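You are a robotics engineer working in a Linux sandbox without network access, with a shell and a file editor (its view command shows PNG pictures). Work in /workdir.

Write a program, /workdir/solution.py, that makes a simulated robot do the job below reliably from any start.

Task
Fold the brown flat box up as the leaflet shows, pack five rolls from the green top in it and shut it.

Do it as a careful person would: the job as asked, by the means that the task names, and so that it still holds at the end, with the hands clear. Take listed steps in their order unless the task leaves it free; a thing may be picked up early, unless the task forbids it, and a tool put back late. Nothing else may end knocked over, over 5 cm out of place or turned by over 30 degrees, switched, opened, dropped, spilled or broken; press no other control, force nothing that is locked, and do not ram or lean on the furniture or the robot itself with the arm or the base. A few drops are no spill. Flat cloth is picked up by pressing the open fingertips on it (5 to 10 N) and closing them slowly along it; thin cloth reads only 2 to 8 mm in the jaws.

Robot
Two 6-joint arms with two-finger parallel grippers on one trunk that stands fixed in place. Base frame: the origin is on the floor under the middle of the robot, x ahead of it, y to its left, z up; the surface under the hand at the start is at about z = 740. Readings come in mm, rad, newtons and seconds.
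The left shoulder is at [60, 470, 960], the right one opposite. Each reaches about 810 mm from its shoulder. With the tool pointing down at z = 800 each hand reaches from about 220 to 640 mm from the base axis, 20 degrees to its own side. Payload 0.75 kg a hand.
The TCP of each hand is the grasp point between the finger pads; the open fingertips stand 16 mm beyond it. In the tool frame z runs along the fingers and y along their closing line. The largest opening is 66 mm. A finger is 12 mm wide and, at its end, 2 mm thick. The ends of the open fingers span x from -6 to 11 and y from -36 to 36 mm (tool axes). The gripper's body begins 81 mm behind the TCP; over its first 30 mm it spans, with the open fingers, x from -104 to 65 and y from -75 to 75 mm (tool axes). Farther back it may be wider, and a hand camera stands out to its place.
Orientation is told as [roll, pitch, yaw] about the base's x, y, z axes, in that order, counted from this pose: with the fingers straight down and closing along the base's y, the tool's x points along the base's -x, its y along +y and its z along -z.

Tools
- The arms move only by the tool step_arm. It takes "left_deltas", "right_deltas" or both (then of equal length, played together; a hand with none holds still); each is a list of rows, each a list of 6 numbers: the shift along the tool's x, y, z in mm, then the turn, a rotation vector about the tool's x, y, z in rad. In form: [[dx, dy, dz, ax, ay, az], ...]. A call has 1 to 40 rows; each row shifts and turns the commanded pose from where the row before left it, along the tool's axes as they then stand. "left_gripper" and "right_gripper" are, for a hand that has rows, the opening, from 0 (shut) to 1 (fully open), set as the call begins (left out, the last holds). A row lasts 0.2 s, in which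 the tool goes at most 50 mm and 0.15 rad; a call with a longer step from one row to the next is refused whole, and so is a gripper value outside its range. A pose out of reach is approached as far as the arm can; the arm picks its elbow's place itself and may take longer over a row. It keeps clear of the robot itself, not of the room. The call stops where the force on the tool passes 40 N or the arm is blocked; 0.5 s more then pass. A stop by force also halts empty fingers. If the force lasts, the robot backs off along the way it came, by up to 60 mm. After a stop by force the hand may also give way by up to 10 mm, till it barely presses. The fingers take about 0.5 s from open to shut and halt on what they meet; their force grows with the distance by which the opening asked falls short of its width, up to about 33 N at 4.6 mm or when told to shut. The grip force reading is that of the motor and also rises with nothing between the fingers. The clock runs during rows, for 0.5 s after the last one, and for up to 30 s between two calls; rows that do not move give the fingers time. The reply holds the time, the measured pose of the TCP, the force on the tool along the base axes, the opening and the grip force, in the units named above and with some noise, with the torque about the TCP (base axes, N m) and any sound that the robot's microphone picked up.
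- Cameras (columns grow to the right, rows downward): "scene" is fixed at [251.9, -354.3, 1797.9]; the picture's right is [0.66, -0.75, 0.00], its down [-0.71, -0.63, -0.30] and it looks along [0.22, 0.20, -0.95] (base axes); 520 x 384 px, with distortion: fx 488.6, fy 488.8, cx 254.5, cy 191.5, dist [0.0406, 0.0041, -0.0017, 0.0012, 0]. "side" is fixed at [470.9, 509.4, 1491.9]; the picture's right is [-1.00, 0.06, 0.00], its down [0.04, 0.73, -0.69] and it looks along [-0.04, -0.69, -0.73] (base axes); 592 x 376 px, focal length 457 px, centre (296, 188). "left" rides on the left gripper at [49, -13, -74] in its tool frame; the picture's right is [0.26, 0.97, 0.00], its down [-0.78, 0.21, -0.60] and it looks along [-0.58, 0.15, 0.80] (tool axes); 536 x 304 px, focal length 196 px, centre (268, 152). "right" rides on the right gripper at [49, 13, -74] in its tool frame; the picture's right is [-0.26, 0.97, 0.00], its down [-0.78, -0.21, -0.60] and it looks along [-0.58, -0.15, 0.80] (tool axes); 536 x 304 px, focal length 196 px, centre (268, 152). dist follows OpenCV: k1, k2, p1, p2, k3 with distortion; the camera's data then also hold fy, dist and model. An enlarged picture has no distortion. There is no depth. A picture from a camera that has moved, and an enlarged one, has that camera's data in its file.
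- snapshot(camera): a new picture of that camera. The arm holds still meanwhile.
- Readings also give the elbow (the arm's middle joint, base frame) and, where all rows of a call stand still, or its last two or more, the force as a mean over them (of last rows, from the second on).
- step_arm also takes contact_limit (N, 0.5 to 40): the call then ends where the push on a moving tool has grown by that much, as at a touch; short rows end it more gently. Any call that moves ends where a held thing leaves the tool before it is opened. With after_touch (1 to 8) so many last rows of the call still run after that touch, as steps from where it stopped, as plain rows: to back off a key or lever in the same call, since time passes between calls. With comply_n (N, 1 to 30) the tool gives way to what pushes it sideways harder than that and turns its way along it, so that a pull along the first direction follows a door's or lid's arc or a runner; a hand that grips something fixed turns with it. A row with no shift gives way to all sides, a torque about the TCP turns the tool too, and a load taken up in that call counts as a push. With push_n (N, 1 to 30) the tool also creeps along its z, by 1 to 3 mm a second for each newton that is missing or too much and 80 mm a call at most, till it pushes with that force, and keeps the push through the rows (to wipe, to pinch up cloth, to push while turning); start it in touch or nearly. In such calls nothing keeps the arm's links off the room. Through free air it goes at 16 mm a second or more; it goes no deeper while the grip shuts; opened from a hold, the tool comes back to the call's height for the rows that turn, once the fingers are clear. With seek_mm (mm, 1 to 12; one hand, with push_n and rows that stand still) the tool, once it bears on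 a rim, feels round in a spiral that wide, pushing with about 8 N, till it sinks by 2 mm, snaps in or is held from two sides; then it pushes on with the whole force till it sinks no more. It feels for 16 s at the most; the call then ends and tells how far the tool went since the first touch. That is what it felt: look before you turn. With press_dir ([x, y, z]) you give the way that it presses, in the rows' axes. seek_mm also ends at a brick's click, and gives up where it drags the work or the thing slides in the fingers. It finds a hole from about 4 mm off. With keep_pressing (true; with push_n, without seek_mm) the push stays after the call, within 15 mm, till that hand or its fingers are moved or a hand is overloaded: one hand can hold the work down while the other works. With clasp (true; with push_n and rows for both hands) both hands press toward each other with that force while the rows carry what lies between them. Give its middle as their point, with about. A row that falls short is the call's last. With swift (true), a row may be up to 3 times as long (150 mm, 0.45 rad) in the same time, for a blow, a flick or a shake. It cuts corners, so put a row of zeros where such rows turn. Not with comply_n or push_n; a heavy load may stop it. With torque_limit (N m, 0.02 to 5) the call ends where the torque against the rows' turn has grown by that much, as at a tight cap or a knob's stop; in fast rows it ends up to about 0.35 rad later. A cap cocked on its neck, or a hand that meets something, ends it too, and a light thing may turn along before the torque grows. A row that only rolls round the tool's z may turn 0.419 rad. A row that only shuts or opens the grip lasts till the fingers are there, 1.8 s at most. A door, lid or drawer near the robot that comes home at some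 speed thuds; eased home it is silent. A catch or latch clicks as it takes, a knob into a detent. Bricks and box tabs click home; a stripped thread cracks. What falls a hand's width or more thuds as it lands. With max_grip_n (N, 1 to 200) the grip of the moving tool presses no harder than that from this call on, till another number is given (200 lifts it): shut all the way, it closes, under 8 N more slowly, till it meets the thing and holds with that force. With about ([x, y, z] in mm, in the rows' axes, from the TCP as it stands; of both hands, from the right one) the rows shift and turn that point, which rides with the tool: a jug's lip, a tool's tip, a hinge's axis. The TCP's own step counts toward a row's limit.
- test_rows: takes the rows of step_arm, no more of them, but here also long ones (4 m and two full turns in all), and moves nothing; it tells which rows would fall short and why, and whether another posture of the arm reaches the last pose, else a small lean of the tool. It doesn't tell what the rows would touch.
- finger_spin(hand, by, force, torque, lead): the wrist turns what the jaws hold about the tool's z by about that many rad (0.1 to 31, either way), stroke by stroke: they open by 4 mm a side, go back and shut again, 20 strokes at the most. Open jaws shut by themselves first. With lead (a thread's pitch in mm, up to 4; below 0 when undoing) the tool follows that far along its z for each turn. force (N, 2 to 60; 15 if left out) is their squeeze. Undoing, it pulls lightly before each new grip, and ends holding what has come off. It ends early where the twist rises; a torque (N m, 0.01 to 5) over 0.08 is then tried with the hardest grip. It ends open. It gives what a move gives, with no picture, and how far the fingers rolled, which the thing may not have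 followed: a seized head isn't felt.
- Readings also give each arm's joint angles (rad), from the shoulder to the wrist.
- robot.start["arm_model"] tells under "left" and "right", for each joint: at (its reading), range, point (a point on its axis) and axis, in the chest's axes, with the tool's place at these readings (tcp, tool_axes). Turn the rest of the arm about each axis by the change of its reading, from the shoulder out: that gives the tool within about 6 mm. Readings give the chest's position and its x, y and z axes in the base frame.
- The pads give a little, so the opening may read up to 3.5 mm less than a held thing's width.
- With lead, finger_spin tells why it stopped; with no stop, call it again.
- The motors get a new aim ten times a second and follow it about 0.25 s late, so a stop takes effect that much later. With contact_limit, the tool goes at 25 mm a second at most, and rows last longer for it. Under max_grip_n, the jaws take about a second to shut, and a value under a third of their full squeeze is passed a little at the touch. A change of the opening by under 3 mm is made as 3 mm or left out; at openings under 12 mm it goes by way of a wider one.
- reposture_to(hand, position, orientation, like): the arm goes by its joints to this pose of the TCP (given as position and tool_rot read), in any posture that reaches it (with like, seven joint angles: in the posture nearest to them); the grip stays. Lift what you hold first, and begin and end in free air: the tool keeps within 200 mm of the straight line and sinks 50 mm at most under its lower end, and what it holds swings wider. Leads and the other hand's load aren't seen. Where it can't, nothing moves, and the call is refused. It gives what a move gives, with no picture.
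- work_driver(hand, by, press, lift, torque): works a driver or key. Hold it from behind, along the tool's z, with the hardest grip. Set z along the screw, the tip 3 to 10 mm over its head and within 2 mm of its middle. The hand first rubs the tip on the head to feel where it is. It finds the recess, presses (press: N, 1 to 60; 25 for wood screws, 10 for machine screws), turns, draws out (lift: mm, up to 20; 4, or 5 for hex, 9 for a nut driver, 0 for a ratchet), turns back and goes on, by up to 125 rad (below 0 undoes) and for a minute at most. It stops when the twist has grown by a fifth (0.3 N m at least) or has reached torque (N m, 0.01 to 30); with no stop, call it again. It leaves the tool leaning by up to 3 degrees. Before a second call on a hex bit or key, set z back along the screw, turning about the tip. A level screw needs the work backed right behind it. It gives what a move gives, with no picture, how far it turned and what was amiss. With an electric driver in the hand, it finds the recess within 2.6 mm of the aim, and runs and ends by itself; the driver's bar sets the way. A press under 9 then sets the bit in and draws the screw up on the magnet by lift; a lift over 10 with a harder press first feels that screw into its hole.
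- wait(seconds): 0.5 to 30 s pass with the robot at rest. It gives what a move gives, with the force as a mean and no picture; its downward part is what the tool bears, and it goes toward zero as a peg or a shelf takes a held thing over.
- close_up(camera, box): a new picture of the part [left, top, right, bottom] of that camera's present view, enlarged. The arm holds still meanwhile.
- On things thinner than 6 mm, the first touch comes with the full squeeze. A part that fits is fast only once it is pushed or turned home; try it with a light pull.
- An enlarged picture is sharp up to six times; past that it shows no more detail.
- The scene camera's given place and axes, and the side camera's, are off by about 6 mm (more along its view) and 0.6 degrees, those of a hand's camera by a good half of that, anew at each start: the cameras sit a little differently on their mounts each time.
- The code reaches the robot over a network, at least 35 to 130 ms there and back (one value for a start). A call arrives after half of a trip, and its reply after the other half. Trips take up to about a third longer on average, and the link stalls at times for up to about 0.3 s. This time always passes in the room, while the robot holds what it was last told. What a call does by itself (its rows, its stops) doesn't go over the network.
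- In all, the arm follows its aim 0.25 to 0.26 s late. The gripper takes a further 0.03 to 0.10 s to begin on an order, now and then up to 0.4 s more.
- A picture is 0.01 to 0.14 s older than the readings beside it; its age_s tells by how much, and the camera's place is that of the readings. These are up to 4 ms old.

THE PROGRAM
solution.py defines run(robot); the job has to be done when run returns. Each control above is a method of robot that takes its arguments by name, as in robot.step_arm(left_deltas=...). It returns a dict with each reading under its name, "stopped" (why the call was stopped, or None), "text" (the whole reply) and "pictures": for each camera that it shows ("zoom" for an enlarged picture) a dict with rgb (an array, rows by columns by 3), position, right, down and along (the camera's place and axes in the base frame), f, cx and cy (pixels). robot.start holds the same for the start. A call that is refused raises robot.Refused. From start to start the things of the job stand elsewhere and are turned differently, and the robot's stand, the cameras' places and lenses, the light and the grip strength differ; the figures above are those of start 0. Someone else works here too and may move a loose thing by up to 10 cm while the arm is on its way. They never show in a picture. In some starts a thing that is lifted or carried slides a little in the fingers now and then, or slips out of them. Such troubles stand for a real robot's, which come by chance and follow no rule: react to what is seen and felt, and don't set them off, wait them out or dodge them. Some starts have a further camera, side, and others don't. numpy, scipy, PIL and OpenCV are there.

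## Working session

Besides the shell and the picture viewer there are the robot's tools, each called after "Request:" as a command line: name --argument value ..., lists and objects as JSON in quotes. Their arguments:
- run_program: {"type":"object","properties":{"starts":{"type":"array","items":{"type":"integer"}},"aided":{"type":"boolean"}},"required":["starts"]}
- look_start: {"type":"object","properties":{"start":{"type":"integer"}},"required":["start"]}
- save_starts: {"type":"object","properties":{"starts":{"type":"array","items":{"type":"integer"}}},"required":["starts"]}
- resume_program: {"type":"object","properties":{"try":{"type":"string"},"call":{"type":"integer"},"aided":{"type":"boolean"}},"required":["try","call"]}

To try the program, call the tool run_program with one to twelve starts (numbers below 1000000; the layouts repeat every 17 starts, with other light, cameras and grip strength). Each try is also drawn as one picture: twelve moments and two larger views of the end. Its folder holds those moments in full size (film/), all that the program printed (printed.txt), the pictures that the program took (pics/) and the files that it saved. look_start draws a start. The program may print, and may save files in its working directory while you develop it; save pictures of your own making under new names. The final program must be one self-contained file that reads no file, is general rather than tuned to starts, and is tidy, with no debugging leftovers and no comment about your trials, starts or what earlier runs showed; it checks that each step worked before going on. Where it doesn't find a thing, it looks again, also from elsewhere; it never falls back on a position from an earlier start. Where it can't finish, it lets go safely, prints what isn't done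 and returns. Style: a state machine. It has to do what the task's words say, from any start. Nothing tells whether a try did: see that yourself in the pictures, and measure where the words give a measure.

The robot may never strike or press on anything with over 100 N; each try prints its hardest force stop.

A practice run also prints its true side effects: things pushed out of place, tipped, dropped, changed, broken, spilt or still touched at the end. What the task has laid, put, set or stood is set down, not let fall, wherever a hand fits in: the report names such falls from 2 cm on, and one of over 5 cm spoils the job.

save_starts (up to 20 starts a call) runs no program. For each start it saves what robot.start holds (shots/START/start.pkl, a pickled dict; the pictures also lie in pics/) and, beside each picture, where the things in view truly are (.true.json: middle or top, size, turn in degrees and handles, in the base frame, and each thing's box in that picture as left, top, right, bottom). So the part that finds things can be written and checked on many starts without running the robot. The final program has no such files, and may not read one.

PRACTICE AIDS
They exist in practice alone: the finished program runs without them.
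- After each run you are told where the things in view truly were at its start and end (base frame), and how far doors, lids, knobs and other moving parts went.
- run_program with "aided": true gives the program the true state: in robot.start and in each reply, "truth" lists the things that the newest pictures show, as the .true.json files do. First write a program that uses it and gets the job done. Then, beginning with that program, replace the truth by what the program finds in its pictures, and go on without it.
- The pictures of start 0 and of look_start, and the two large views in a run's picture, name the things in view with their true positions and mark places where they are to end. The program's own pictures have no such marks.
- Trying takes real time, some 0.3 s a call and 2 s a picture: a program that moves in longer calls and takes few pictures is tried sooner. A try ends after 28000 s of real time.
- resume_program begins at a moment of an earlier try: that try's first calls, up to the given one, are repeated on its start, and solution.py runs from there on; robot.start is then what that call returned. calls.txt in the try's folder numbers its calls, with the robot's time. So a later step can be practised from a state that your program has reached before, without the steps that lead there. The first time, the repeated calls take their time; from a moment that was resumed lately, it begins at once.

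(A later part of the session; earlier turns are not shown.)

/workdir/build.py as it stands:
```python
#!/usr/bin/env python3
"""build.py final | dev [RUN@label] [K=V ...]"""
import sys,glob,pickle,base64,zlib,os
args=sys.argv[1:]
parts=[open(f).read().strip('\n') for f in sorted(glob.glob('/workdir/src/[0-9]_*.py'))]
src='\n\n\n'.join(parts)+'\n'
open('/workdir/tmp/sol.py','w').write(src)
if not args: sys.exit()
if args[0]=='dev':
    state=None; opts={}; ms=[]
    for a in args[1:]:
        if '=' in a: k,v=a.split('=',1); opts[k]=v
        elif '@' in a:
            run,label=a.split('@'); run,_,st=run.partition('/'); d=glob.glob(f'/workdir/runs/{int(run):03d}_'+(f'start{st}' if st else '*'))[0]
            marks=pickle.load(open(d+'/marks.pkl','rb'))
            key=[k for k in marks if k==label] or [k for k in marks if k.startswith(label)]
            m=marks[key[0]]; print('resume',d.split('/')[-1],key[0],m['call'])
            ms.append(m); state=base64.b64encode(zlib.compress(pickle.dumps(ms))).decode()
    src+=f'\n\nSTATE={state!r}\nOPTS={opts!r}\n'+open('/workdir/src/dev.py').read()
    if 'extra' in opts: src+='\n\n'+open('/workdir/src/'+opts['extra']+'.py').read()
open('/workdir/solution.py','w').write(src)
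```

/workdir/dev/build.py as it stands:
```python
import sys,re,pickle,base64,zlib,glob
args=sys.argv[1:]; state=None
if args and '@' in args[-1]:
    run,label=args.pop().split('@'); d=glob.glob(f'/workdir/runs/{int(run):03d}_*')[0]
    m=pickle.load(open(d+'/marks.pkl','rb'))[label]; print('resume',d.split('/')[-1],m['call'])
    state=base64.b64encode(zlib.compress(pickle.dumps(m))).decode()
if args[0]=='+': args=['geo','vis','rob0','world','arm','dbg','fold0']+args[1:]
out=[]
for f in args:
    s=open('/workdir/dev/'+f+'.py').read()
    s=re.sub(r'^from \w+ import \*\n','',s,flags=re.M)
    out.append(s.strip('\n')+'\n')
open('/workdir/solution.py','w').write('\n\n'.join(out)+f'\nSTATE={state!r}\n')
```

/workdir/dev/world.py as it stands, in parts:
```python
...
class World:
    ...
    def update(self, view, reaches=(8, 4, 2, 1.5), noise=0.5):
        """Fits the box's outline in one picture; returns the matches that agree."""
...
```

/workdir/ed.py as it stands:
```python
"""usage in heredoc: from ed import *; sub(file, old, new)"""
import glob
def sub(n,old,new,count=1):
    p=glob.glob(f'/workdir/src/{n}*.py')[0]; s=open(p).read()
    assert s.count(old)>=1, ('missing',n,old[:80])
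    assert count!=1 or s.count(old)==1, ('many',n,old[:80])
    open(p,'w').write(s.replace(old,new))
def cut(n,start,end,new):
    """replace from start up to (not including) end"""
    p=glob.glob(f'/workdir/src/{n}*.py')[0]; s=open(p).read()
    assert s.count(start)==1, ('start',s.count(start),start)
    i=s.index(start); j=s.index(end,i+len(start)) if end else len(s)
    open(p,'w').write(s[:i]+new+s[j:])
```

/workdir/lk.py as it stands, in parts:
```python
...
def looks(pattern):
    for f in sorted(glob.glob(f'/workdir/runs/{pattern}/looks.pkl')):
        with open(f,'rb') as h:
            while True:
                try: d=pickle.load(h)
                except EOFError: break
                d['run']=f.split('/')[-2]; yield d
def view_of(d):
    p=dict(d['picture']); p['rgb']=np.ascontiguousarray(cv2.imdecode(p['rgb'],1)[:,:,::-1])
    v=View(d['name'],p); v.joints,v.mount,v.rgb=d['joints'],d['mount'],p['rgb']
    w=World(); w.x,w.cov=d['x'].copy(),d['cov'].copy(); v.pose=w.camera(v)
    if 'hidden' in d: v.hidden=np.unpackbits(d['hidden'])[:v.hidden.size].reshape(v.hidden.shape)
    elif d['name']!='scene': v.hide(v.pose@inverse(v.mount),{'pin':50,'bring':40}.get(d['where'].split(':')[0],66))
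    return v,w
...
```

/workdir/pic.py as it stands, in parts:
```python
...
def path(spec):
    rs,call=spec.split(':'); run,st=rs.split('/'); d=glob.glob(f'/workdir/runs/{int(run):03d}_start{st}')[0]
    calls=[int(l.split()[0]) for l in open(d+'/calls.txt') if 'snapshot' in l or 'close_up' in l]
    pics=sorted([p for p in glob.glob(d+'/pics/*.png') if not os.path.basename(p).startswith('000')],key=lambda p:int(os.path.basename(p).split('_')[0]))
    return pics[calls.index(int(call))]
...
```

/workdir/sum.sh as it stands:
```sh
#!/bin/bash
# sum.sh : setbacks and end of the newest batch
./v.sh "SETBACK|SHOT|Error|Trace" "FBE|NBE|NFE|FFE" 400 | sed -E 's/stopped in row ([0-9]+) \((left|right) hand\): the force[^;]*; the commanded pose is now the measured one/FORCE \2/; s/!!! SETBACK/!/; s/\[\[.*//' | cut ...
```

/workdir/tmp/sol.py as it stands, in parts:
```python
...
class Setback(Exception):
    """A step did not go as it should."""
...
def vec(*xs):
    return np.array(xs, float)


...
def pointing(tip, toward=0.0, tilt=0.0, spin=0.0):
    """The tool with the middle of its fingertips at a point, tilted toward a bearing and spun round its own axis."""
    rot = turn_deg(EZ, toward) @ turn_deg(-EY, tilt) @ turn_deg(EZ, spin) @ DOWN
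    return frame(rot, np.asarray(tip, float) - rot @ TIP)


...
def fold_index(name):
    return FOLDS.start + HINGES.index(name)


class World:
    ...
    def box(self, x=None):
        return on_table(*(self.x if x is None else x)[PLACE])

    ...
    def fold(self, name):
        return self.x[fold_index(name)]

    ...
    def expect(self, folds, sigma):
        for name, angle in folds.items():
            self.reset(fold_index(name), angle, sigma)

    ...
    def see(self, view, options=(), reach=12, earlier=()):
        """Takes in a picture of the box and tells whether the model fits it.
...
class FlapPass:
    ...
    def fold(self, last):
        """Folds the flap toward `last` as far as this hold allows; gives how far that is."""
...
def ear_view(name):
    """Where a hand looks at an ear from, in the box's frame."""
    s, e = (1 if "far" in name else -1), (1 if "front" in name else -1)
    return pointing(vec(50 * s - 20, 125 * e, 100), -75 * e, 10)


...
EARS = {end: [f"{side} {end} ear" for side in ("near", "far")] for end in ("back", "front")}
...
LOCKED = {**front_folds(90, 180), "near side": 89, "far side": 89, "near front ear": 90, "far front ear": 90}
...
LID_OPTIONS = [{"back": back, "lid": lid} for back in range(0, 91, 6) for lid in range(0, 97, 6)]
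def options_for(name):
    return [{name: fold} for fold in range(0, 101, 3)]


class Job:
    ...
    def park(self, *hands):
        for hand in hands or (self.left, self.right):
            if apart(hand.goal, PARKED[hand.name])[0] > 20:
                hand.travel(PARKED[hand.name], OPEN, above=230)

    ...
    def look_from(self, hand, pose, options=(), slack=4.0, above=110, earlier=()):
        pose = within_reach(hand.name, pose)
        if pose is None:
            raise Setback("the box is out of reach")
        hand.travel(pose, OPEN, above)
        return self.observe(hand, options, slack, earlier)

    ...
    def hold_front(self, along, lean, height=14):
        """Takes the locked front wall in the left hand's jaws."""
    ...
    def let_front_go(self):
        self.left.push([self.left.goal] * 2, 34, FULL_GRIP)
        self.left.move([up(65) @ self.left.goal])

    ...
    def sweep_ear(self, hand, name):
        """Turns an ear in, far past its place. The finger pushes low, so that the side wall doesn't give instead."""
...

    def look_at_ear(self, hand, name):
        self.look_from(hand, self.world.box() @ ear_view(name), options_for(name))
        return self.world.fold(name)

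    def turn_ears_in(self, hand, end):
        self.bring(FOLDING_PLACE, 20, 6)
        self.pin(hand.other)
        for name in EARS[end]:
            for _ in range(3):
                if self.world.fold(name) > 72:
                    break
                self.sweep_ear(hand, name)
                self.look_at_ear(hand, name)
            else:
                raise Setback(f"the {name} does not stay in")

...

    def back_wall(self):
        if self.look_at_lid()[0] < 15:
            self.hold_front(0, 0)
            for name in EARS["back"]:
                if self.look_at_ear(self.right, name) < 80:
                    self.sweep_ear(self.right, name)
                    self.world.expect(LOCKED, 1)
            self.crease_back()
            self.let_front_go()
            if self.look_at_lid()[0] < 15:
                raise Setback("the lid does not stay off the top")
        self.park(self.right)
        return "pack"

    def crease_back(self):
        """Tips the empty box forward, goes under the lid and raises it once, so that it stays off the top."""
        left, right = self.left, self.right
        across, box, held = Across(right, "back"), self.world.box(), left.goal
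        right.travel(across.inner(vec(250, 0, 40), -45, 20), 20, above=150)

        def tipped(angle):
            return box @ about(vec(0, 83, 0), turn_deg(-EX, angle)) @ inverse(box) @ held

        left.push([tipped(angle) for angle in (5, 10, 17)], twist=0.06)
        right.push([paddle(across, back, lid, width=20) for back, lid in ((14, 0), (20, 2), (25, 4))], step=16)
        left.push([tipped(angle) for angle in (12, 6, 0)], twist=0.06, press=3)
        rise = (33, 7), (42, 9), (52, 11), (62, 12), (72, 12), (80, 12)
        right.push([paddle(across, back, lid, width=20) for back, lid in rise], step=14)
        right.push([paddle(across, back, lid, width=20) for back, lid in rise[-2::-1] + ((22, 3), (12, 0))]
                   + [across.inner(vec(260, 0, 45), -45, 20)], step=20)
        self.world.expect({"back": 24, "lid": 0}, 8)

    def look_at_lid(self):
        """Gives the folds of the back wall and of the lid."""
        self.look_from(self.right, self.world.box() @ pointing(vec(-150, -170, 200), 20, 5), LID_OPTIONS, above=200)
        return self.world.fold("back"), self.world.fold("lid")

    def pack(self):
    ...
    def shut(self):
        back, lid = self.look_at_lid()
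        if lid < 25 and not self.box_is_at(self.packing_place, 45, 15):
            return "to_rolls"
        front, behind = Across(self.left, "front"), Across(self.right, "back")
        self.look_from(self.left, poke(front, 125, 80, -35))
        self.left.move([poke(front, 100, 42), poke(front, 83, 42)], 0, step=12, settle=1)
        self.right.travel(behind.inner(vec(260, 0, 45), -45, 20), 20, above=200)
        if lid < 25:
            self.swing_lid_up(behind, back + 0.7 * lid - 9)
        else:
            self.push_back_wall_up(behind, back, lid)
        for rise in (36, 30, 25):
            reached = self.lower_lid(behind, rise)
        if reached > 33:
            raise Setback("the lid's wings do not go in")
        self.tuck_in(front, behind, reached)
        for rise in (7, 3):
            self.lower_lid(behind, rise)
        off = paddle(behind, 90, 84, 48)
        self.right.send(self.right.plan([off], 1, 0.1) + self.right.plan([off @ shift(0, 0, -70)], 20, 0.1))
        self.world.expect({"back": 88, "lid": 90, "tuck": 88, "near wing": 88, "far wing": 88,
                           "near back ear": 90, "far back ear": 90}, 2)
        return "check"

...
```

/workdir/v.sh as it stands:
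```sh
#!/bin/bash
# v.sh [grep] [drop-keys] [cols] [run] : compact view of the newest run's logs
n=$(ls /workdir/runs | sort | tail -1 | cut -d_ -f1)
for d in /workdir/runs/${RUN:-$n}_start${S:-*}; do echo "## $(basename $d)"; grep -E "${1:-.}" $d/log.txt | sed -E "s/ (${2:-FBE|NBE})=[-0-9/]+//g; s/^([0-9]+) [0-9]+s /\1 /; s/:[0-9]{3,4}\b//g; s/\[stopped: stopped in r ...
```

View /workdir/tmp/m.png

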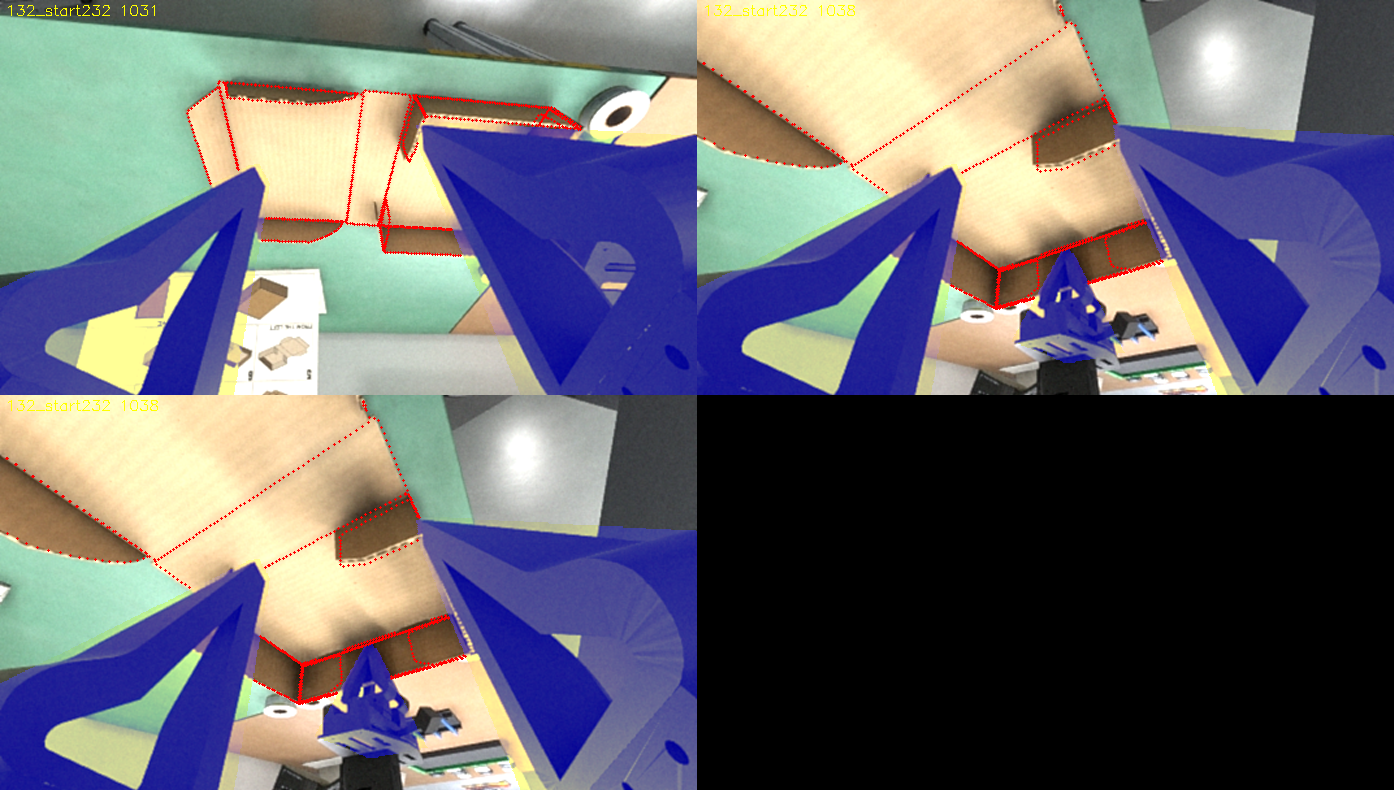

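```bash
cd /workdir; cat src/2_vision.py
```

```text
# -------------------------------------------------------------------------------------------------------- pictures

CARD_HUE, TOP_HUE = vec(0.175, -0.275), vec(-0.29, -0.17)


def ramp(values, low, high):
    return np.clip((values - low) / (high - low), 0, 1)


def colour_cast(hues):
    """By how much a picture's hues (log red and log blue over green) lie off those of the card and the green top."""
    cast = np.zeros(2)
    for known, radius in (([TOP_HUE], 0.2), ([TOP_HUE, CARD_HUE], 0.09), ([TOP_HUE, CARD_HUE], 0.06)):
        offsets = (hues[:, None] - known).reshape(-1, 2)
        near = offsets[np.linalg.norm(offsets - cast, axis=1) < radius]
        cast = np.median(near, 0) if len(near) > 60 else cast
    return cast


class View:
    """One picture with its camera. Its layer `card` is 1 on brown card, -1 on the green top and 0 elsewhere."""

    def __init__(self, name, picture):
        self.name = name
        right, down = unit(picture["right"]), np.asarray(picture["down"], float)
        down = unit(down - right * (down @ right))
        self.given = frame(np.column_stack([right, down, np.cross(right, down)]), picture["position"])
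        self.pose, self.joints, self.box = self.given, None, None
        self.f = vec(picture["f"], picture.get("fy", picture["f"]))
        self.centre = vec(picture["cx"], picture["cy"]) - 0.5
        self.dist = np.asarray(picture.get("dist", np.zeros(5)), float)
        self.size = picture["rgb"].shape[1::-1]
        smooth = cv2.GaussianBlur(picture["rgb"].astype(np.float32), (0, 0), 0.8) + 4.0
        self.light = np.ascontiguousarray(smooth[..., 1])
        self.white = np.log(np.minimum(smooth[..., 0], smooth[..., 2]))
        hues = np.log(smooth[..., ::2] / self.light[..., None])
        self.cast = colour_cast(hues[::4, ::4][self.light[::4, ::4] > 50])
        red, blue = np.moveaxis(hues - self.cast.astype(np.float32), 2, 0)
        self.tone = red - blue
        self.card = (ramp(red, 0.03, 0.09) * ramp(-blue, 0.11, 0.18) - ramp(-red, 0.08, 0.15)) * ramp(self.light, 14, 26)
        self.shade = np.log(self.light + 15)
        self.hidden = np.zeros(self.size[::-1], np.uint8)

    def hide(self, tool, width):
        """Leaves a gripper's fingers out of what is taken for the box."""
        for side in (1, -1):
            rails = np.stack([finger_section(side, width, back) for back in (-2, 100)], 1)
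            corners = np.vstack([clipped(rail) for rail in apply(inverse(self.pose) @ tool, rails)])
            if len(corners) >= 3:
                fill_hull(self.hidden, self.pixels(corners))

    def pixels(self, points):
        """Pixel places of points given in the camera's frame."""
        xy = points[..., :2] / np.maximum(points[..., 2:], 1.0)
        if self.dist.any():
            k1, k2, p1, p2, k3 = self.dist[:5]
            r2 = np.minimum((xy ** 2).sum(-1), 1.0)
            x, y = xy[..., 0], xy[..., 1]
            g = 1 + r2 * (k1 + r2 * (k2 + r2 * k3))
            xy = np.stack([x * g + 2 * p1 * x * y + p2 * (r2 + 2 * x * x),
                           y * g + p1 * (r2 + 2 * y * y) + 2 * p2 * x * y], -1)
        return xy * self.f + self.centre

    def project(self, points):
        return self.pixels(apply(inverse(self.pose), points))

    def inside(self, pixels, margin=1.0):
        return ((pixels > margin) & (pixels < vec(*self.size) - 1 - margin)).all(-1)

    def shows(self, pixels, margin=1.0):
        return self.inside(pixels, margin) & (self.sample(self.hidden, pixels) == 0)

    @staticmethod
    def sample(layer, pixels):
        p = np.clip(pixels, -9, 9999).astype(np.float32)
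        rows = p.reshape(len(p), -1, 2)
        values = cv2.remap(layer, rows[..., 0], rows[..., 1], cv2.INTER_LINEAR, borderMode=cv2.BORDER_REPLICATE)
        return values.reshape(p.shape[:-1])

    def from_above(self, layer, grid):
        """A layer's values at a grid of points, and which of them are in the picture."""
        at = self.project(grid)
        return self.sample(layer, at), self.inside(at) & (apply(inverse(self.pose), grid)[..., 2] > 0)


def finger_section(side, width, back):
    """The corners of a finger, with some room round it, so far behind its tip (tool frame)."""
    return np.array([(x, side * (width / 2 + y), TIP[2] - back)
                     for x in (-3 - 0.35 * back, 8 + 0.22 * back) for y in (-1 + 0.05 * back, 4 + 0.46 * back)])


def level_grid(low, high, cell, z):
    x, y = np.meshgrid(np.arange(low[0], high[0], cell), np.arange(low[1], high[1], cell), indexing="ij")
    return np.dstack([x, y, np.full(x.shape, z)])


def on_panel(name, points):
    """Which points of a panel's plane lie within its outline."""
    corners = np.array(PANELS[name][3], float)
    sides, to = np.roll(corners, -1, 0) - corners, points[:, None, :2] - corners
    return (sides[:, 0] * to[..., 1] > sides[:, 1] * to[..., 0]).all(1)


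def make_edges(name, spacing=4.0):
    """Points along a panel's edges, the edge's direction there, and whether it is cut rather than creased."""
    corners = np.array(PANELS[name][3], float)
    points, ways = [], []
    for a, b in zip(corners, np.roll(corners, -1, 0)):
        count = int(np.linalg.norm(b - a) / spacing)
        for i in range(count):
            point = a + (b - a) * (i + 0.5) / count
            on_tab = name == "inner" and point[1] > 190 and 38 < abs(point[0]) < 78
            if not on_tab:
                points.append([*point, 0.0])
                ways.append([*unit(b - a), 0.0])
    points, ways = np.array(points), np.array(ways)
    return points, ways, ~np.any([on_panel(other, points + 2 * np.cross(ways, EZ)) for other in PANELS], 0)


EDGES = {name: make_edges(name) for name in PANELS}


def clipped(polygon, depth=8.0):
    """The part of a polygon that lies before the camera."""
    if polygon[:, 2].min() >= depth:
        return polygon
    out = []
    for a, b in zip(polygon, np.roll(polygon, -1, 0)):
        if a[2] >= depth:
            out.append(a)
        if (a[2] >= depth) != (b[2] >= depth):
            out.append(a + (b - a) * (depth - a[2]) / (b[2] - a[2]))
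    return np.array(out).reshape(-1, 3)


def fill_hull(mask, pixels):
    cv2.fillConvexPoly(mask, cv2.convexHull((np.clip(pixels, -8000, 8000) * 8).astype(np.int32)), 1, shift=3)


def box_mask(view, box_in_camera, frames, panels=PANELS):
    mask = np.zeros(view.size[::-1], np.uint8)
    for name in panels:
        faces = np.split(apply(box_in_camera @ frames[name], CORNERS[name]), 2)
        corners = np.vstack([clipped(face) for face in faces])
        if len(corners) >= 3:
            fill_hull(mask, view.pixels(corners))
    return mask


def edges_in_view(view, name, panel_in_camera):
    """A panel's edge points in the picture: on the panel, their pixels, normals there, and pixels for a mm."""
    points, ways, _ = EDGES[name]
    placed = apply(panel_in_camera, points)
    at = view.pixels(placed)
    keep = (placed[:, 2] > 25) & view.shows(at, 3)
    along = (view.pixels(apply(panel_in_camera, points + ways)) - at)[keep]
    normals = along[:, ::-1] * (1, -1) / np.maximum(np.linalg.norm(along, axis=1), 1e-6)[:, None]
    return points[keep], at[keep], normals, view.f[0] / placed[keep, 2]


def card_edges(view, at, normals, halves):
    """How far along each normal, within so many pixels, brown card gives way to green or grey; nan where it doesn't."""
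    index, rows = np.arange(49), np.arange(len(at))
    steps = np.outer(halves, np.linspace(-1, 1, 49))
    lines = at[:, None] + normals[:, None] * steps[..., None]
    tone, card, light = (view.sample(layer, lines) for layer in (view.tone, view.card, view.light))
    seen = view.shows(lines, 0)
    ahead = index + 2 * np.clip(np.round(62 / halves), 1, 14).astype(int)[:, None]
    beyond = rows[:, None], np.minimum(ahead, 48)
    ground = ((card < -0.3) | ((np.abs(tone) < 0.15) & (light > 60))) & seen
    drop = tone - tone[beyond]
    good = (drop > 0.3) & (card > 0.5) & seen & ground[beyond] & (ahead <= 48)
    j = np.argmax(np.where(good, drop - 0.1 * np.abs(index + ahead - 48) / 24, -9), 1)
    part = np.clip((tone - tone[beyond][rows, j, None]) / np.maximum(drop[rows, j, None], 0.3), 0, 1)
    part = part * ((index >= j[:, None]) & (index <= ahead[rows, j, None]))
    return np.where(good[rows, j], steps[rows, j] + (part.sum(1) - 0.5) * halves / 24, np.nan)


class Outline:
    """The points where the card is seen to end against the green top, near the model's outline."""

    def __init__(self, view, box_in_camera, frames, reach, panels):
        self.view, self.groups = view, []
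        mask = box_mask(view, box_in_camera, frames)
        for name in panels:
            placed = box_in_camera @ frames[name]
            points, middle, normals, scales = edges_in_view(view, name, placed)
            for normal in (normals, -normals) if len(points) else ():
                rise = ((view.pixels(apply(placed, points + EZ)) - middle) * normal).sum(1)
                edge = points + np.outer(np.sign(rise), EZ) * CARD / 2
                at = view.pixels(apply(placed, edge))
                beyond = at[:, None] + normal[:, None] * (1.5 + np.outer(scales, [0.5, 2.0, 4.0]))[..., None]
                free = view.sample(mask, beyond).max(1) == 0
                if free.any():
                    offsets = card_edges(view, at, normal, np.maximum(reach * scales, 2.0) + 3.0)
                    found = free & np.isfinite(offsets)
                    if found.any():
                        self.groups.append((name, edge[found], (at + normal * offsets[:, None])[found],
                                            (normal / np.maximum(scales, 1.5)[:, None])[found]))
        self.count = sum(len(group[1]) for group in self.groups)

    def misfit(self, box_in_camera, frames):
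        return np.concatenate([((self.view.pixels(apply(box_in_camera @ frames[name], points)) - at) * normals).sum(1)
                               for name, points, at, normals in self.groups])


def outline_clash(view, box_in_camera, frames):
    """The share of the model's outline at which the picture shows green within it or card outside it."""
    mask = box_mask(view, box_in_camera, frames)
    agree = clash = 0
    for name in PANELS:
        _, at, normals, scales = edges_in_view(view, name, box_in_camera @ frames[name])
        if len(at):
            step = normals * (2 + 4 * scales)[:, None]
            probes = np.stack([at + step, at - step], 1)
            within = view.sample(mask, probes) > 0
            seen = view.sample(view.card, probes) * np.where(within, 1, -1)
            seen = seen[(within[:, 0] != within[:, 1]) & view.shows(probes).all(1)]
            agree += (seen > 0.5).all(1).sum()
            clash += (seen < -0.5).any(1).sum()
    return (clash + 2) / (agree + clash + 2)


def edge_support(view, box_in_camera, frames, panels=PANELS, play=1.0):
    """How much of these panels' edges the picture shows within `play` mm of the model's, and how much it lacks."""
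    placed = {name: box_in_camera @ frames[name] for name in PANELS}
    points = np.vstack([apply(placed[name], EDGES[name][0]) for name in panels])
    ways = np.vstack([EDGES[name][1] @ placed[name][:3, :3].T for name in panels])
    cut = np.concatenate([EDGES[name][2] for name in panels])
    at = view.pixels(points)
    visible = (points[:, 2] > 25) & view.shows(at, 3)
    for name in PANELS:
        into = inverse(placed[name])
        eye, local = into[:3, 3], apply(into, points)
        behind = local[:, 2] * np.sign(eye[2]) < -1.0
        through = eye + (local - eye) * (eye[2] / np.where(behind, eye[2] - local[:, 2], 1))[:, None]
        visible &= ~(behind & on_panel(name, through))
    if not visible.any():
        return np.zeros(2)
    along = (view.pixels(points + ways) - at)[visible]
    length = np.maximum(np.linalg.norm(along, axis=1), 1e-6)
    normals = along[:, ::-1] * (1, -1) / length[:, None]
    halves = (HALF + play) * view.f[0] / points[visible, 2] + 0.5
    lines = at[visible, None] + normals[:, None] * np.outer(halves, np.linspace(-1, 1, 9))[..., None]
    (shade, tone, card), (shade2, tone2, card2) = (
        [view.sample(layer, lines + k * normals[:, None]) for layer in (view.shade, view.tone, view.card)]
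        for k in (-1.2, 1.2))
    step = np.maximum(ramp(np.abs(shade - shade2), 0.06, 0.16), ramp(np.abs(tone - tone2), 0.12, 0.3))
    found = (step * (np.maximum(card, card2) > 0.4) * (np.minimum(shade, shade2) > 3.75)).max(1)
    known = cut[visible] & (np.abs(card) > 0.4).all(1) & (np.abs(card2) > 0.4).all(1)
    _, cell = np.unique(at[visible] // 8 @ (1, 1000), return_inverse=True)
    crowding = np.maximum(np.bincount(cell, np.minimum(length, 2.5))[cell] / 2.5, 1)
    return np.array([found, known * (1 - found)]) @ (np.minimum(length, 1) / crowding)


def likeness(view, box_in_camera, frames, panels=PANELS, play=1.0):
    """A score for the edges that the model shares with the picture, and for the card rather than green it covers."""
    covered = view.card[box_mask(view, box_in_camera, frames) > view.hidden].sum()
    scale = view.f[0] / (view.given[2, 3] - TABLE_Z)
    return edge_support(view, box_in_camera, frames, panels, play) @ (1, -0.7) + covered / scale ** 2 / 80


def likely_folds(sights, folds, options, count=4):
    """The few options for some folds, unlike each other, whose edges the pictures show best."""
    moving = carried_by(options[0])
    scores = [sum(likeness(*sight, panel_frames({**folds, **option}), moving, 2.0) for sight in sights)
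              for option in options]
    chosen = []
    for index in np.argsort(scores)[::-1]:
        option = options[index]
        if len(chosen) < count and all(max(abs(option[name] - other[name]) for name in option) > 8 for other in chosen):
            chosen.append(option)
    return chosen


def find_box(view, folds, near, yaws):
    """Place and yaw at which the box's shape best fits the card that a fixed camera sees, and how well."""
    cell, half = 4.0, 96
    grid = level_grid((-60, -900), (960, 560), cell, TABLE_Z)
    card, seen = view.from_above(view.card, grid)
    card = (card * seen).astype(np.float32)
    frames, eye = panel_frames(folds), view.pose[:3, 3]
    best = (-np.inf, None)
    for yaw in yaws:
        shape = np.zeros((2 * half + 1, 2 * half + 1), np.uint8)
        for name in PANELS:
            rays = apply(on_table(*near, yaw) @ frames[name], CORNERS[name]) - eye
            shadow = (eye + rays * (TABLE_Z - eye[2]) / rays[:, 2:])[:, :2]
            fill_hull(shape, ((shadow - near) / cell + half)[:, ::-1])
        around = cv2.dilate(shape, np.ones((13, 13), np.uint8)) - shape
        score = cv2.filter2D(card, -1, (shape / shape.sum() - around / around.sum()).astype(np.float32) / 2,
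                             borderType=cv2.BORDER_CONSTANT)
        i, j = np.unravel_index(np.argmax(score), score.shape)
        best = max(best, (score[i, j], (*grid[i, j, :2], yaw)), key=lambda entry: entry[0])
    return vec(*best[1]), best[0]


def find_rolls(view, low, high, floor=TABLE_Z, cell=1.5):
    """Middles of the white rolls that lie flat between two corners, the clearest first."""
    grid = level_grid(np.subtract(low, 40), np.add(high, 40), cell, floor + ROLL_HEIGHT)
    white, seen = view.from_above(view.white, grid)
    card, _ = view.from_above(view.card, grid)
    offsets = level_grid((-39, -39), (39.1, 39.1), cell, 0)
    radius, angle = np.hypot(offsets[..., 0], offsets[..., 1]), np.arctan2(offsets[..., 1], offsets[..., 0])

    def mean(layer, inner, outer, part=True):
        area = ((radius >= inner) & (radius < outer) & part).astype(np.float32)
        return cv2.filter2D(layer.astype(np.float32), -1, area / area.sum(), borderType=cv2.BORDER_CONSTANT)

    ring = np.sort([mean(white, 16, 26, np.cos(angle - k * math.pi / 4) > 0.92) for k in range(8)], 0)[1]
    contrast = np.minimum(ring - mean(white, 0, 10), ring - mean(white, 29, 37))
    valid = (mean(seen, 0, 37) > 0.99) & (mean(np.abs(card), 29, 39) > 0.3)
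    sharp = np.where(valid & (contrast > 0.3), mean(white, 21, 27) - mean(white, 27.5, 33), 0)
    rolls = []
    while sharp.max() > 0.15:
        middle = grid[np.unravel_index(np.argmax(sharp), sharp.shape)]
        distance = np.linalg.norm(grid - middle, axis=2)
        weights = np.where(distance < 5, np.maximum(sharp - 0.85 * sharp.max(), 0), 0)
        rolls.append(np.tensordot(weights, grid[..., :2], 2) / weights.sum())
        sharp[distance < 45] = 0
    return rolls


def fingertip_outline(side, width):
    """Points on the outline of one fingertip as its hand camera sees it, with the outline's direction (tool frame)."""
    a, b, c = (vec(x, side * (width / 2 + y), TIP[2]) for x, y in ((-2.1, 0), (7.2, 0), (7.2, 3.1)))
    from_a, from_c = vec(-0.35, side * 0.1, -1), vec(0.22, side * 0.39, -1)
    backs = np.arange(3, 30, 2.5)
    points = [a + (b - a) * t for t in (0.25, 0.4, 0.6, 0.75)]
    points += [a + from_a * t for t in backs] + [c + from_c * t for t in backs]
    return np.array(points), np.array([EX] * 4 + [-from_a] * len(backs) + [from_c] * len(backs))


def robust_step(misfit, jac, x, centre, prior, scale, noise=0.0):
    """Least squares with Cauchy weights and a Gaussian prior, linear about x; gives the estimate and its information."""
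    y = x
    for _ in range(4):
        r = misfit + jac @ (y - x)
        w = 1 / (1 + (r / scale) ** 2) / max(scale, noise) ** 2
        info = jac.T @ (jac * w[:, None]) + prior
        y = y - np.linalg.solve(info, jac.T @ (w * r) + prior @ (y - centre))
    return y, info


def fit_mount(view, mount, width):
    """The hand camera's true place on the tool, from where it sees the open fingertips; None if it doesn't see them."""
    x, sigma = np.zeros(6), vec(2.5, 2.5, 4, 0.005, 0.005, 0.005)
    for reach in (14, 8, 4, 2, 2):
        into, found = inverse(mount @ nudge(x)), []
        steps = np.arange(-reach - 3, reach + 3.01, 0.25)
        for side in (1, -1):
            points, ways = fingertip_outline(side, width)
            at = view.pixels(apply(into, points))
            along = view.pixels(apply(into, points + ways)) - at
            normals = side * along[:, ::-1] * (1, -1) / np.linalg.norm(along, axis=1)[:, None]
            lines = view.sample(view.light, at[:, None] + normals[:, None] * steps[:, None])
            for point, pixel, normal, line in zip(points, at, normals, lines):
                dark, bright = line[:-20], line[20:]
                score = np.where((dark < 0.55 * bright) & (dark < 70), (bright - dark) / (dark + 20), 0)
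                j = int(np.argmax(score))
                if score[j] > 0.6:
                    part = np.clip((bright[j] - line[j:j + 21]) / (bright[j] - dark[j]), 0, 1)
                    found.append((point, pixel + normal * (steps[j] + (part.sum() - 0.5) * 0.25), normal))
        if len(found) < 30:
            return None
        points, pixels, normals = (np.array(column) for column in zip(*found))

        def misfit(y):
            return ((view.pixels(apply(inverse(mount @ nudge(y)), points)) - pixels) * normals).sum(1)

        jac = np.column_stack([(misfit(x + e) - misfit(x)) / e.sum() for e in np.diag(sigma * 1e-3)])
        x, _ = robust_step(misfit(x), jac, x, np.zeros(6), np.diag(sigma ** -2), reach / 5)
    return mount @ nudge(x) if (np.abs(misfit(x)) < 0.5).sum() >= 36 else None
```

```bash
cd /workdir; ./build.py; cat > tmp/ear.py <<'E'
import sys; sys.path.insert(0,'/workdir')
from lk import *
import re
from multiprocessing import Pool
def one(run):
    last={}; out=[]
    for d in looks(run):
        last.update({k:v for k,v in d['truth'].items() if 'back ear' in k})
        if d['where'].startswith('look_at_lid') and d['ok'] and d['after'][fold_index('back')]<10 and d['after'][fold_index('lid')]<20:
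            v,w=view_of(d)
            ok=w.see(v,LID_OPTIONS,12)
            r=[]
            for n in EARS['back']:
                ok2=w.see(v,options_for(n),6)
                r+= [round(w.fold(n)),round(last.get(n,0)),ok2]
            out.append((run,d['n'],r))
            if len(out)>=(4 if '232' in run else 1): break
    return out
runs=[os.path.basename(p) for p in sorted(glob.glob('/workdir/runs/1[12][3-7]_start*')+glob.glob('/workdir/runs/13[02]_start*'))]
with Pool(6) as p:
    for o in p.map(one,runs):
        for x in o: print(x)
E
python3 tmp/ear.py
```

```text
('115_start182', 693, [90, 87, True, 92, 89, True])
('115_start183', 723, [87, 88, True, 92, 89, True])
('115_start186', 685, [90, 86, True, 93, 88, True])
('115_start201', 721, [90, 87, True, 93, 89, True])
('115_start202', 701, [87, 89, True, 94, 89, True])
('115_start205', 720, [90, 87, True, 93, 89, True])
('115_start208', 715, [90, 87, True, 96, 89, True])
('115_start212', 722, [87, 88, True, 93, 88, True])
('115_start214', 820, [93, 89, True, 87, 88, True])
('115_start218', 688, [90, 88, True, 93, 88, True])
('117_start173', 792, [87, 86, True, 93, 88, True])
('117_start178', 729, [93, 86, True, 97, 90, True])
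('117_start182', 818, [87, 87, True, 93, 88, True])
('117_start183', 716, [87, 88, True, 92, 87, True])
('117_start203', 727, [90, 87, True, 96, 88, True])
('117_start204', 772, [90, 87, True, 92, 88, True])
('117_start205', 6298, [90, 83, True, 93, 85, True])
('117_start206', 720, [84, 87, True, 93, 89, True])
('117_start208', 775, [93, 88, True, 93, 89, True])
('117_start218', 689, [90, 87, True, 93, 88, True])
('123_start221', 707, [87, 87, True, 93, 89, True])
('123_start222', 689, [93, 88, True, 82, 89, True])
('123_start223', 726, [90, 87, True, 86, 88, True])
('123_start224', 717, [84, 86, True, 93, 89, True])
('123_start225', 754, [90, 88, True, 90, 88, True])
('123_start227', 683, [90, 88, True, 94, 89, True])
('123_start228', 740, [90, 87, True, 93, 88, True])
('123_start229', 771, [90, 88, True, 87, 88, True])
('123_start230', 743, [96, 88, True, 90, 88, True])
('127_start231', 715, [93, 88, True, 93, 88, True])
('127_start232', 789, [93, 87, True, 73, 71, True])
('127_start232', 804, [90, 87, True, 73, 71, True])
('127_start232', 819, [87, 87, True, 72, 71, True])
('127_start232', 842, [90, 87, True, 74, 71, True])
('127_start233', 739, [87, 87, True, 91, 88, True])
('127_start234', 694, [87, 88, True, 94, 88, True])
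('127_start235', 679, [87, 88, True, 93, 88, True])
('127_start236', 717, [90, 88, True, 93, 88, True])
('127_start237', 732, [84, 87, True, 93, 88, True])
('127_start243', 827, [93, 88, True, 85, 88, True])
('130_start232', 1031, [93, 87, True, 74, 72, True])
('130_start232', 1046, [84, 87, True, 74, 72, True])
('130_start232', 1089, [96, 96, True, 96, 96, True])
('130_start232', 1139, [90, 99, True, 94, 96, True])
('132_start232', 1031, [93, 87, True, 75, 72, True])
('132_start232', 1048, [90, 87, True, 74, 72, True])
('132_start232', 1065, [90, 87, True, 73, 72, True])
```

```bash
cd /workdir; python3 - <<'E'
from ed import *
cut(6,'''    def back_wall(self):''','''    def crease_back(self):''','''    def back_wall(self):
        view = self.look_at_lid()
        if self.world.fold("back") < 15:
            blocking = [name for name in EARS["back"]
                        if self.world.see(view, options_for(name), 6) and self.world.fold(name) < 79]
            self.hold_front(0, 0)
            for name in blocking:
                self.sweep_ear(self.right, name)
                self.world.expect(LOCKED, 1)
            self.crease_back()
            self.let_front_go()
            self.look_at_lid()
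        if self.world.fold("back") < 15:
            raise Setback("the lid does not stay off the top")
        self.park(self.right)
        return "pack"

''')
sub(6,'''                self.look_at_ear(hand, name)
            else:''','''                self.look_from(hand, self.world.box() @ ear_view(name), options_for(name))
            else:''')
sub(6,'''    def look_at_ear(self, hand, name):
        self.look_from(hand, self.world.box() @ ear_view(name), options_for(name))
        return self.world.fold(name)

''','')
sub(6,'''        """Gives the folds of the back wall and of the lid."""
        self.look_from(self.right, self.world.box() @ pointing(vec(-150, -170, 200), 20, 5), LID_OPTIONS, above=200)
        return self.world.fold("back"), self.world.fold("lid")
''','''        pose = self.world.box() @ pointing(vec(-150, -170, 200), 20, 5)
        return self.look_from(self.right, pose, LID_OPTIONS, above=200)
''')
sub(6,'''        back, lid = self.look_at_lid()
''','''        self.look_at_lid()
        back, lid = self.world.fold("back"), self.world.fold("lid")
''')
E
./build.py dev 130/232@back_wall.1029 truth=0 setbacks=2
```

```text
resume 130_start232 back_wall.1029 1029
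```

Request:
resume_program --try "130_start232" --call 1029 --aided true

```text
start 232: the program ran to its end; ended at 1839 s after 164 calls; force stops 0; side effects: none; picture: runs/133_start232/film.png
truly, at the start (base frame, mm): brown flat box middle [411.0, -333.0, 741.0], turned -154.0 degrees; roll middle [450.0, 52.0, 750.0], turned 51.0 degrees; brown flat box inside top [411.0, -335.0, 743.0], turned -154.0 degrees; roll middle [335.0, 18.0, 750.0], turned -39.0 degrees; roll middle [332.0, -74.0, 750.0], turned -115.0 degrees; roll middle [564.0, -101.0, 750.0], turned 132.0 degrees; roll middle [453.0, -73.0, 750.0], turned 11.0 degrees; brown flat box back wall middle [457.0, -431.0, 741.0], turned to -0.0 degrees (shut 90.0, open 0.0); brown flat box right back ear middle [337.0, -487.0, 741.0], turned to 0.0 degrees (shut 90.0, open 0.0); brown flat box right side middle [291.0, -390.0, 741.0], turned to 0.0 degrees (shut 90.0, open 0.0); brown flat box lid middle [502.0, -524.0, 741.0], turned to 0.0 degrees (shut 90.0, open 0.0); brown flat box right lid wing middle [393.0, -579.0, 741.0], turned to 0.0 degrees (shut 90.0, open 0.0); brown flat box left back ear middle [577.0, -373.0, 741.0], turned to 0.0 degrees (shut 90.0, open 0.0); brown flat box inner wall middle [338.0, -182.0, 741.0], turned to -0.0 degrees (shut 90.0, open 0.0); brown flat box left lid wing middle [614.0, -474.0, 741.0], turned to 0.0 degrees (shut 90.0, open 0.0); brown flat box left side middle [531.0, -275.0, 741.0], turned to 0.0 degrees (shut 90.0, open 0.0)
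truly, at the end (base frame, mm): brown flat box middle [392.0, 39.0, 741.0], turned 179.0 degrees; roll middle [344.0, 74.0, 753.0], turned 11.0 degrees; brown flat box inside top [392.0, 37.0, 743.0], turned 179.0 degrees; roll middle [392.0, 34.0, 753.0], turned 47.0 degrees; roll middle [444.0, 77.0, 753.0], turned -23.0 degrees; roll middle [444.0, -6.0, 753.0], turned -138.0 degrees; roll middle [349.0, -3.0, 753.0], turned 115.0 degrees; hinge pin middle [389.0, 472.0, 759.0], turned -90.0 degrees; hinge pin middle [427.0, 472.0, 759.0], turned -90.0 degrees; hinge pin middle [465.0, 472.0, 759.0], turned -90.0 degrees; pin rest middle [445.0, 475.0, 750.0], turned -90.0 degrees; hinge pin middle [503.0, 472.0, 759.0], turned -90.0 degrees; brown flat box wall top middle [393.0, 117.0, 795.0], turned to 81.5 degrees (shut 90.0, open 0.0); brown flat box front wall middle [393.0, 120.0, 768.0], turned to 89.5 degrees (shut 90.0, open 0.0); brown flat box inner wall middle [393.0, 113.0, 769.0], turned to 97.7 degrees (shut 90.0, open 0.0); brown flat box lid flap middle [393.0, 109.0, 766.0], turned to 85.0 degrees (shut 90.0, open 0.0)
truly, parts that move: brown flat box back wall turns from 90 (shut) to 0 (open) degrees: -0 at the start, -0 to 90.5 on the way, 87.7 at the end; brown flat box right back ear turns from 90 (shut) to 0 (open) degrees: 0 at the start, 0 to 90.4 on the way, 89.5 at the end; brown flat box right side turns from 90 (shut) to 0 (open) degrees: 0 at the start, 0 to 89.7 on the way, 89.7 at the end; brown flat box lid turns from 90 (shut) to 0 (open) degrees: 0 at the start, -0.6 to 94.8 on the way, 94.7 at the end; brown flat box right lid wing turns from 90 (shut) to 0 (open) degrees: 0 at the start, 0 to 88.1 on the way, 88.1 at the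 end; brown flat box left back ear turns from 90 (shut) to 0 (open) degrees: 0 at the start, 0 to 172 on the way, 89.8 at the end; brown flat box inner wall turns from 90 (shut) to 0 (open) degrees: -0 at the start, -0 to 97.8 on the way, 97.7 at the end; brown flat box left lid wing turns from 90 (shut) to 0 (open) degrees: 0 at the start, 0 to 89.1 on the way, 88.9 at the end
```

```bash
cd /workdir; ./sum.sh; grep -E "SEE|MARK" runs/133_start232/log.txt | sed -E 's/ (NFE|FFE|front|inner|rim|FS|NS)=[-0-9/]+//g' | cut -c1-130 | head -14
```

```text
## 133_start232
SHOT end front=90 inner=98 rim=82 tuck=85 box 392 39 -1 
=== MARK back_wall.1029 real 0
1031 SEE right look_at_lid:1953 ok clash 0.01 1.1s box 390 28 -0.5 err [-1.8 -1.   0.5] back=-1/-0 FBE=88/72 NBE=91/87
1031 SEE right back_wall:1920 ok clash 0.01 0.4s box 390 28 -0.5 err [-1.8 -1.2  0.5] FBE=88/72 NBE=90/87
1031 SEE right back_wall:1920 ok clash 0.01 0.4s box 390 28 -0.5 err [-1.8 -1.2  0.5] FBE=74/72 NBE=90/87
1033 SEE left hold_front:1448 ok clash 0.02 0.1s box 388 35 -0.8 err [-4.1  6.2  0.2] NBE=90/87
1038 SEE right sweep_ear:1493 ok clash 0.02 0.1s box 388 35 -0.8 err [-3.8 -0.3  0.2]
1060 SEE right look_at_lid:1953 ok clash 0.04 1.1s box 390 37 -0.6 err [-3.3  0.2  0.4] back=23/28 FBE=85/96
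=== MARK pack.1061 real 43
1063 SEE left rolls_in_box:1355 ok clash 0.02 0.1s box 393 36 -0.9 err [-0.1 -0.6  0.1] back=24/28
1079 SEE left rolls_in_box:1355 ok clash 0.02 0.1s box 393 36 -1.0 err [ 0.2 -1.3 -0. ] back=24/28
1097 SEE left rolls_in_box:1355 ok clash 0.01 0.1s box 393 35 -1.1 err [ 0.  -1.9 -0.1] back=24/27
1112 SEE left rolls_in_box:1355 ok clash 0.02 0.1s box 393 35 -1.1 err [ 0.2 -2.  -0.1] back=24/27
1130 SEE left rolls_in_box:1355 ok clash 0.02 0.1s box 393 35 -1.2 err [ 0.4 -1.9 -0.2] back=24/27
1145 SEE left rolls_in_box:1355 ok clash 0.02 0.1s box 394 35 -1.2 err [ 0.5 -2.1 -0.2] 
```

```bash
cd /workdir; ./build.py dev 127/232@lock.472 truth=0 setbacks=2 stop=lid_flaps
```

```text
resume 127_start232 lock.472 472
```

Request:
resume_program --try "127_start232" --call 472 --aided true

```text
start 232: the program ran to its end; ended at 794 s after 23 calls; force stops 0; side effects: band box is still touched; band box inner is still touched; picture: runs/134_start232/film.png
truly, at the start (base frame, mm): brown flat box middle [411.0, -333.0, 741.0], turned -154.0 degrees; roll middle [450.0, 52.0, 750.0], turned 51.0 degrees; brown flat box inside top [411.0, -335.0, 743.0], turned -154.0 degrees; roll middle [335.0, 18.0, 750.0], turned -39.0 degrees; roll middle [332.0, -74.0, 750.0], turned -115.0 degrees; roll middle [564.0, -101.0, 750.0], turned 132.0 degrees; roll middle [453.0, -73.0, 750.0], turned 11.0 degrees; brown flat box back wall middle [457.0, -431.0, 741.0], turned to -0.0 degrees (shut 90.0, open 0.0); brown flat box right back ear middle [337.0, -487.0, 741.0], turned to 0.0 degrees (shut 90.0, open 0.0); brown flat box right side middle [291.0, -390.0, 741.0], turned to 0.0 degrees (shut 90.0, open 0.0); brown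 flat box lid middle [502.0, -524.0, 741.0], turned to 0.0 degrees (shut 90.0, open 0.0); brown flat box right lid wing middle [393.0, -579.0, 741.0], turned to 0.0 degrees (shut 90.0, open 0.0); brown flat box left back ear middle [577.0, -373.0, 741.0], turned to 0.0 degrees (shut 90.0, open 0.0); brown flat box inner wall middle [338.0, -182.0, 741.0], turned to -0.0 degrees (shut 90.0, open 0.0); brown flat box left lid wing middle [614.0, -474.0, 741.0], turned to 0.0 degrees (shut 90.0, open 0.0); brown flat box left side middle [531.0, -275.0, 741.0], turned to 0.0 degrees (shut 90.0, open 0.0)
truly, at the end (base frame, mm): brown flat box middle [338.0, 318.0, 954.0], turned -177.0 degrees; roll middle [284.0, 178.0, 750.0], turned 46.0 degrees; brown flat box inside top [339.0, 317.0, 955.0], turned -177.0 degrees; roll middle [347.0, 166.0, 750.0], turned -23.0 degrees; roll middle [471.0, 198.0, 750.0], turned 35.0 degrees; roll middle [540.0, 194.0, 750.0], turned -82.0 degrees; roll middle [606.0, 194.0, 750.0], turned 178.0 degrees; brown flat box right front ear middle [280.0, 393.0, 1018.0], turned to 89.6 degrees (shut 90.0, open 0.0); brown flat box front wall middle [349.0, 399.0, 982.0], turned to 89.6 degrees (shut 90.0, open 0.0); brown flat box inner wall middle [349.0, 393.0, 982.0], turned to 98.3 degrees (shut 90.0, open 0.0); brown flat box wall top middle [361.0, 395.0, 1005.0], turned to 82.2 degrees (shut 90.0, open 0.0); brown flat box right side middle [256.0, 313.0, 1027.0], turned to 88.9 degrees (shut 90.0, open 0.0); brown flat box right back ear middle [283.0, 235.0, 1010.0], turned to 87.4 degrees (shut 90.0, open 0.0); brown flat box left side middle [445.0, 322.0, 928.0], turned to 88.8 degrees (shut 90.0, open 0.0); brown flat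 box back wall middle [339.0, 210.0, 947.0], turned to -2.7 degrees (shut 90.0, open 0.0); brown flat box left back ear middle [445.0, 215.0, 924.0], turned to 5.4 degrees (shut 90.0, open 0.0)
truly, parts that move: brown flat box back wall turns from 90 (shut) to 0 (open) degrees: -0 at the start, -2.7 to 0.9 on the way, -2.7 at the end; brown flat box right back ear turns from 90 (shut) to 0 (open) degrees: 0 at the start, 0 to 87.6 on the way, 87.4 at the end; brown flat box right side turns from 90 (shut) to 0 (open) degrees: 0 at the start, 0 to 88.9 on the way, 88.9 at the end; brown flat box lid turns from 90 (shut) to 0 (open) degrees: 0 at the start, 0 to 0 on the way, 0 at the end; brown flat box right lid wing turns from 90 (shut) to 0 (open) degrees: 0 at the start, 0 to 0 on the way, 0 at the end; brown flat box left back ear turns from 90 (shut) to 0 (open) degrees: 0 at the start, 0 to 88.7 on the way, 5.4 at the end; brown flat box inner wall turns from 90 (shut) to 0 (open) degrees: -0 at the start, -0 to 109.3 on the way, 98.3 at the end; brown flat box left lid wing turns from 90 (shut) to 0 (open) degrees: 0 at the start, 0 to 0.7 on the way, 0.7 at the end
```

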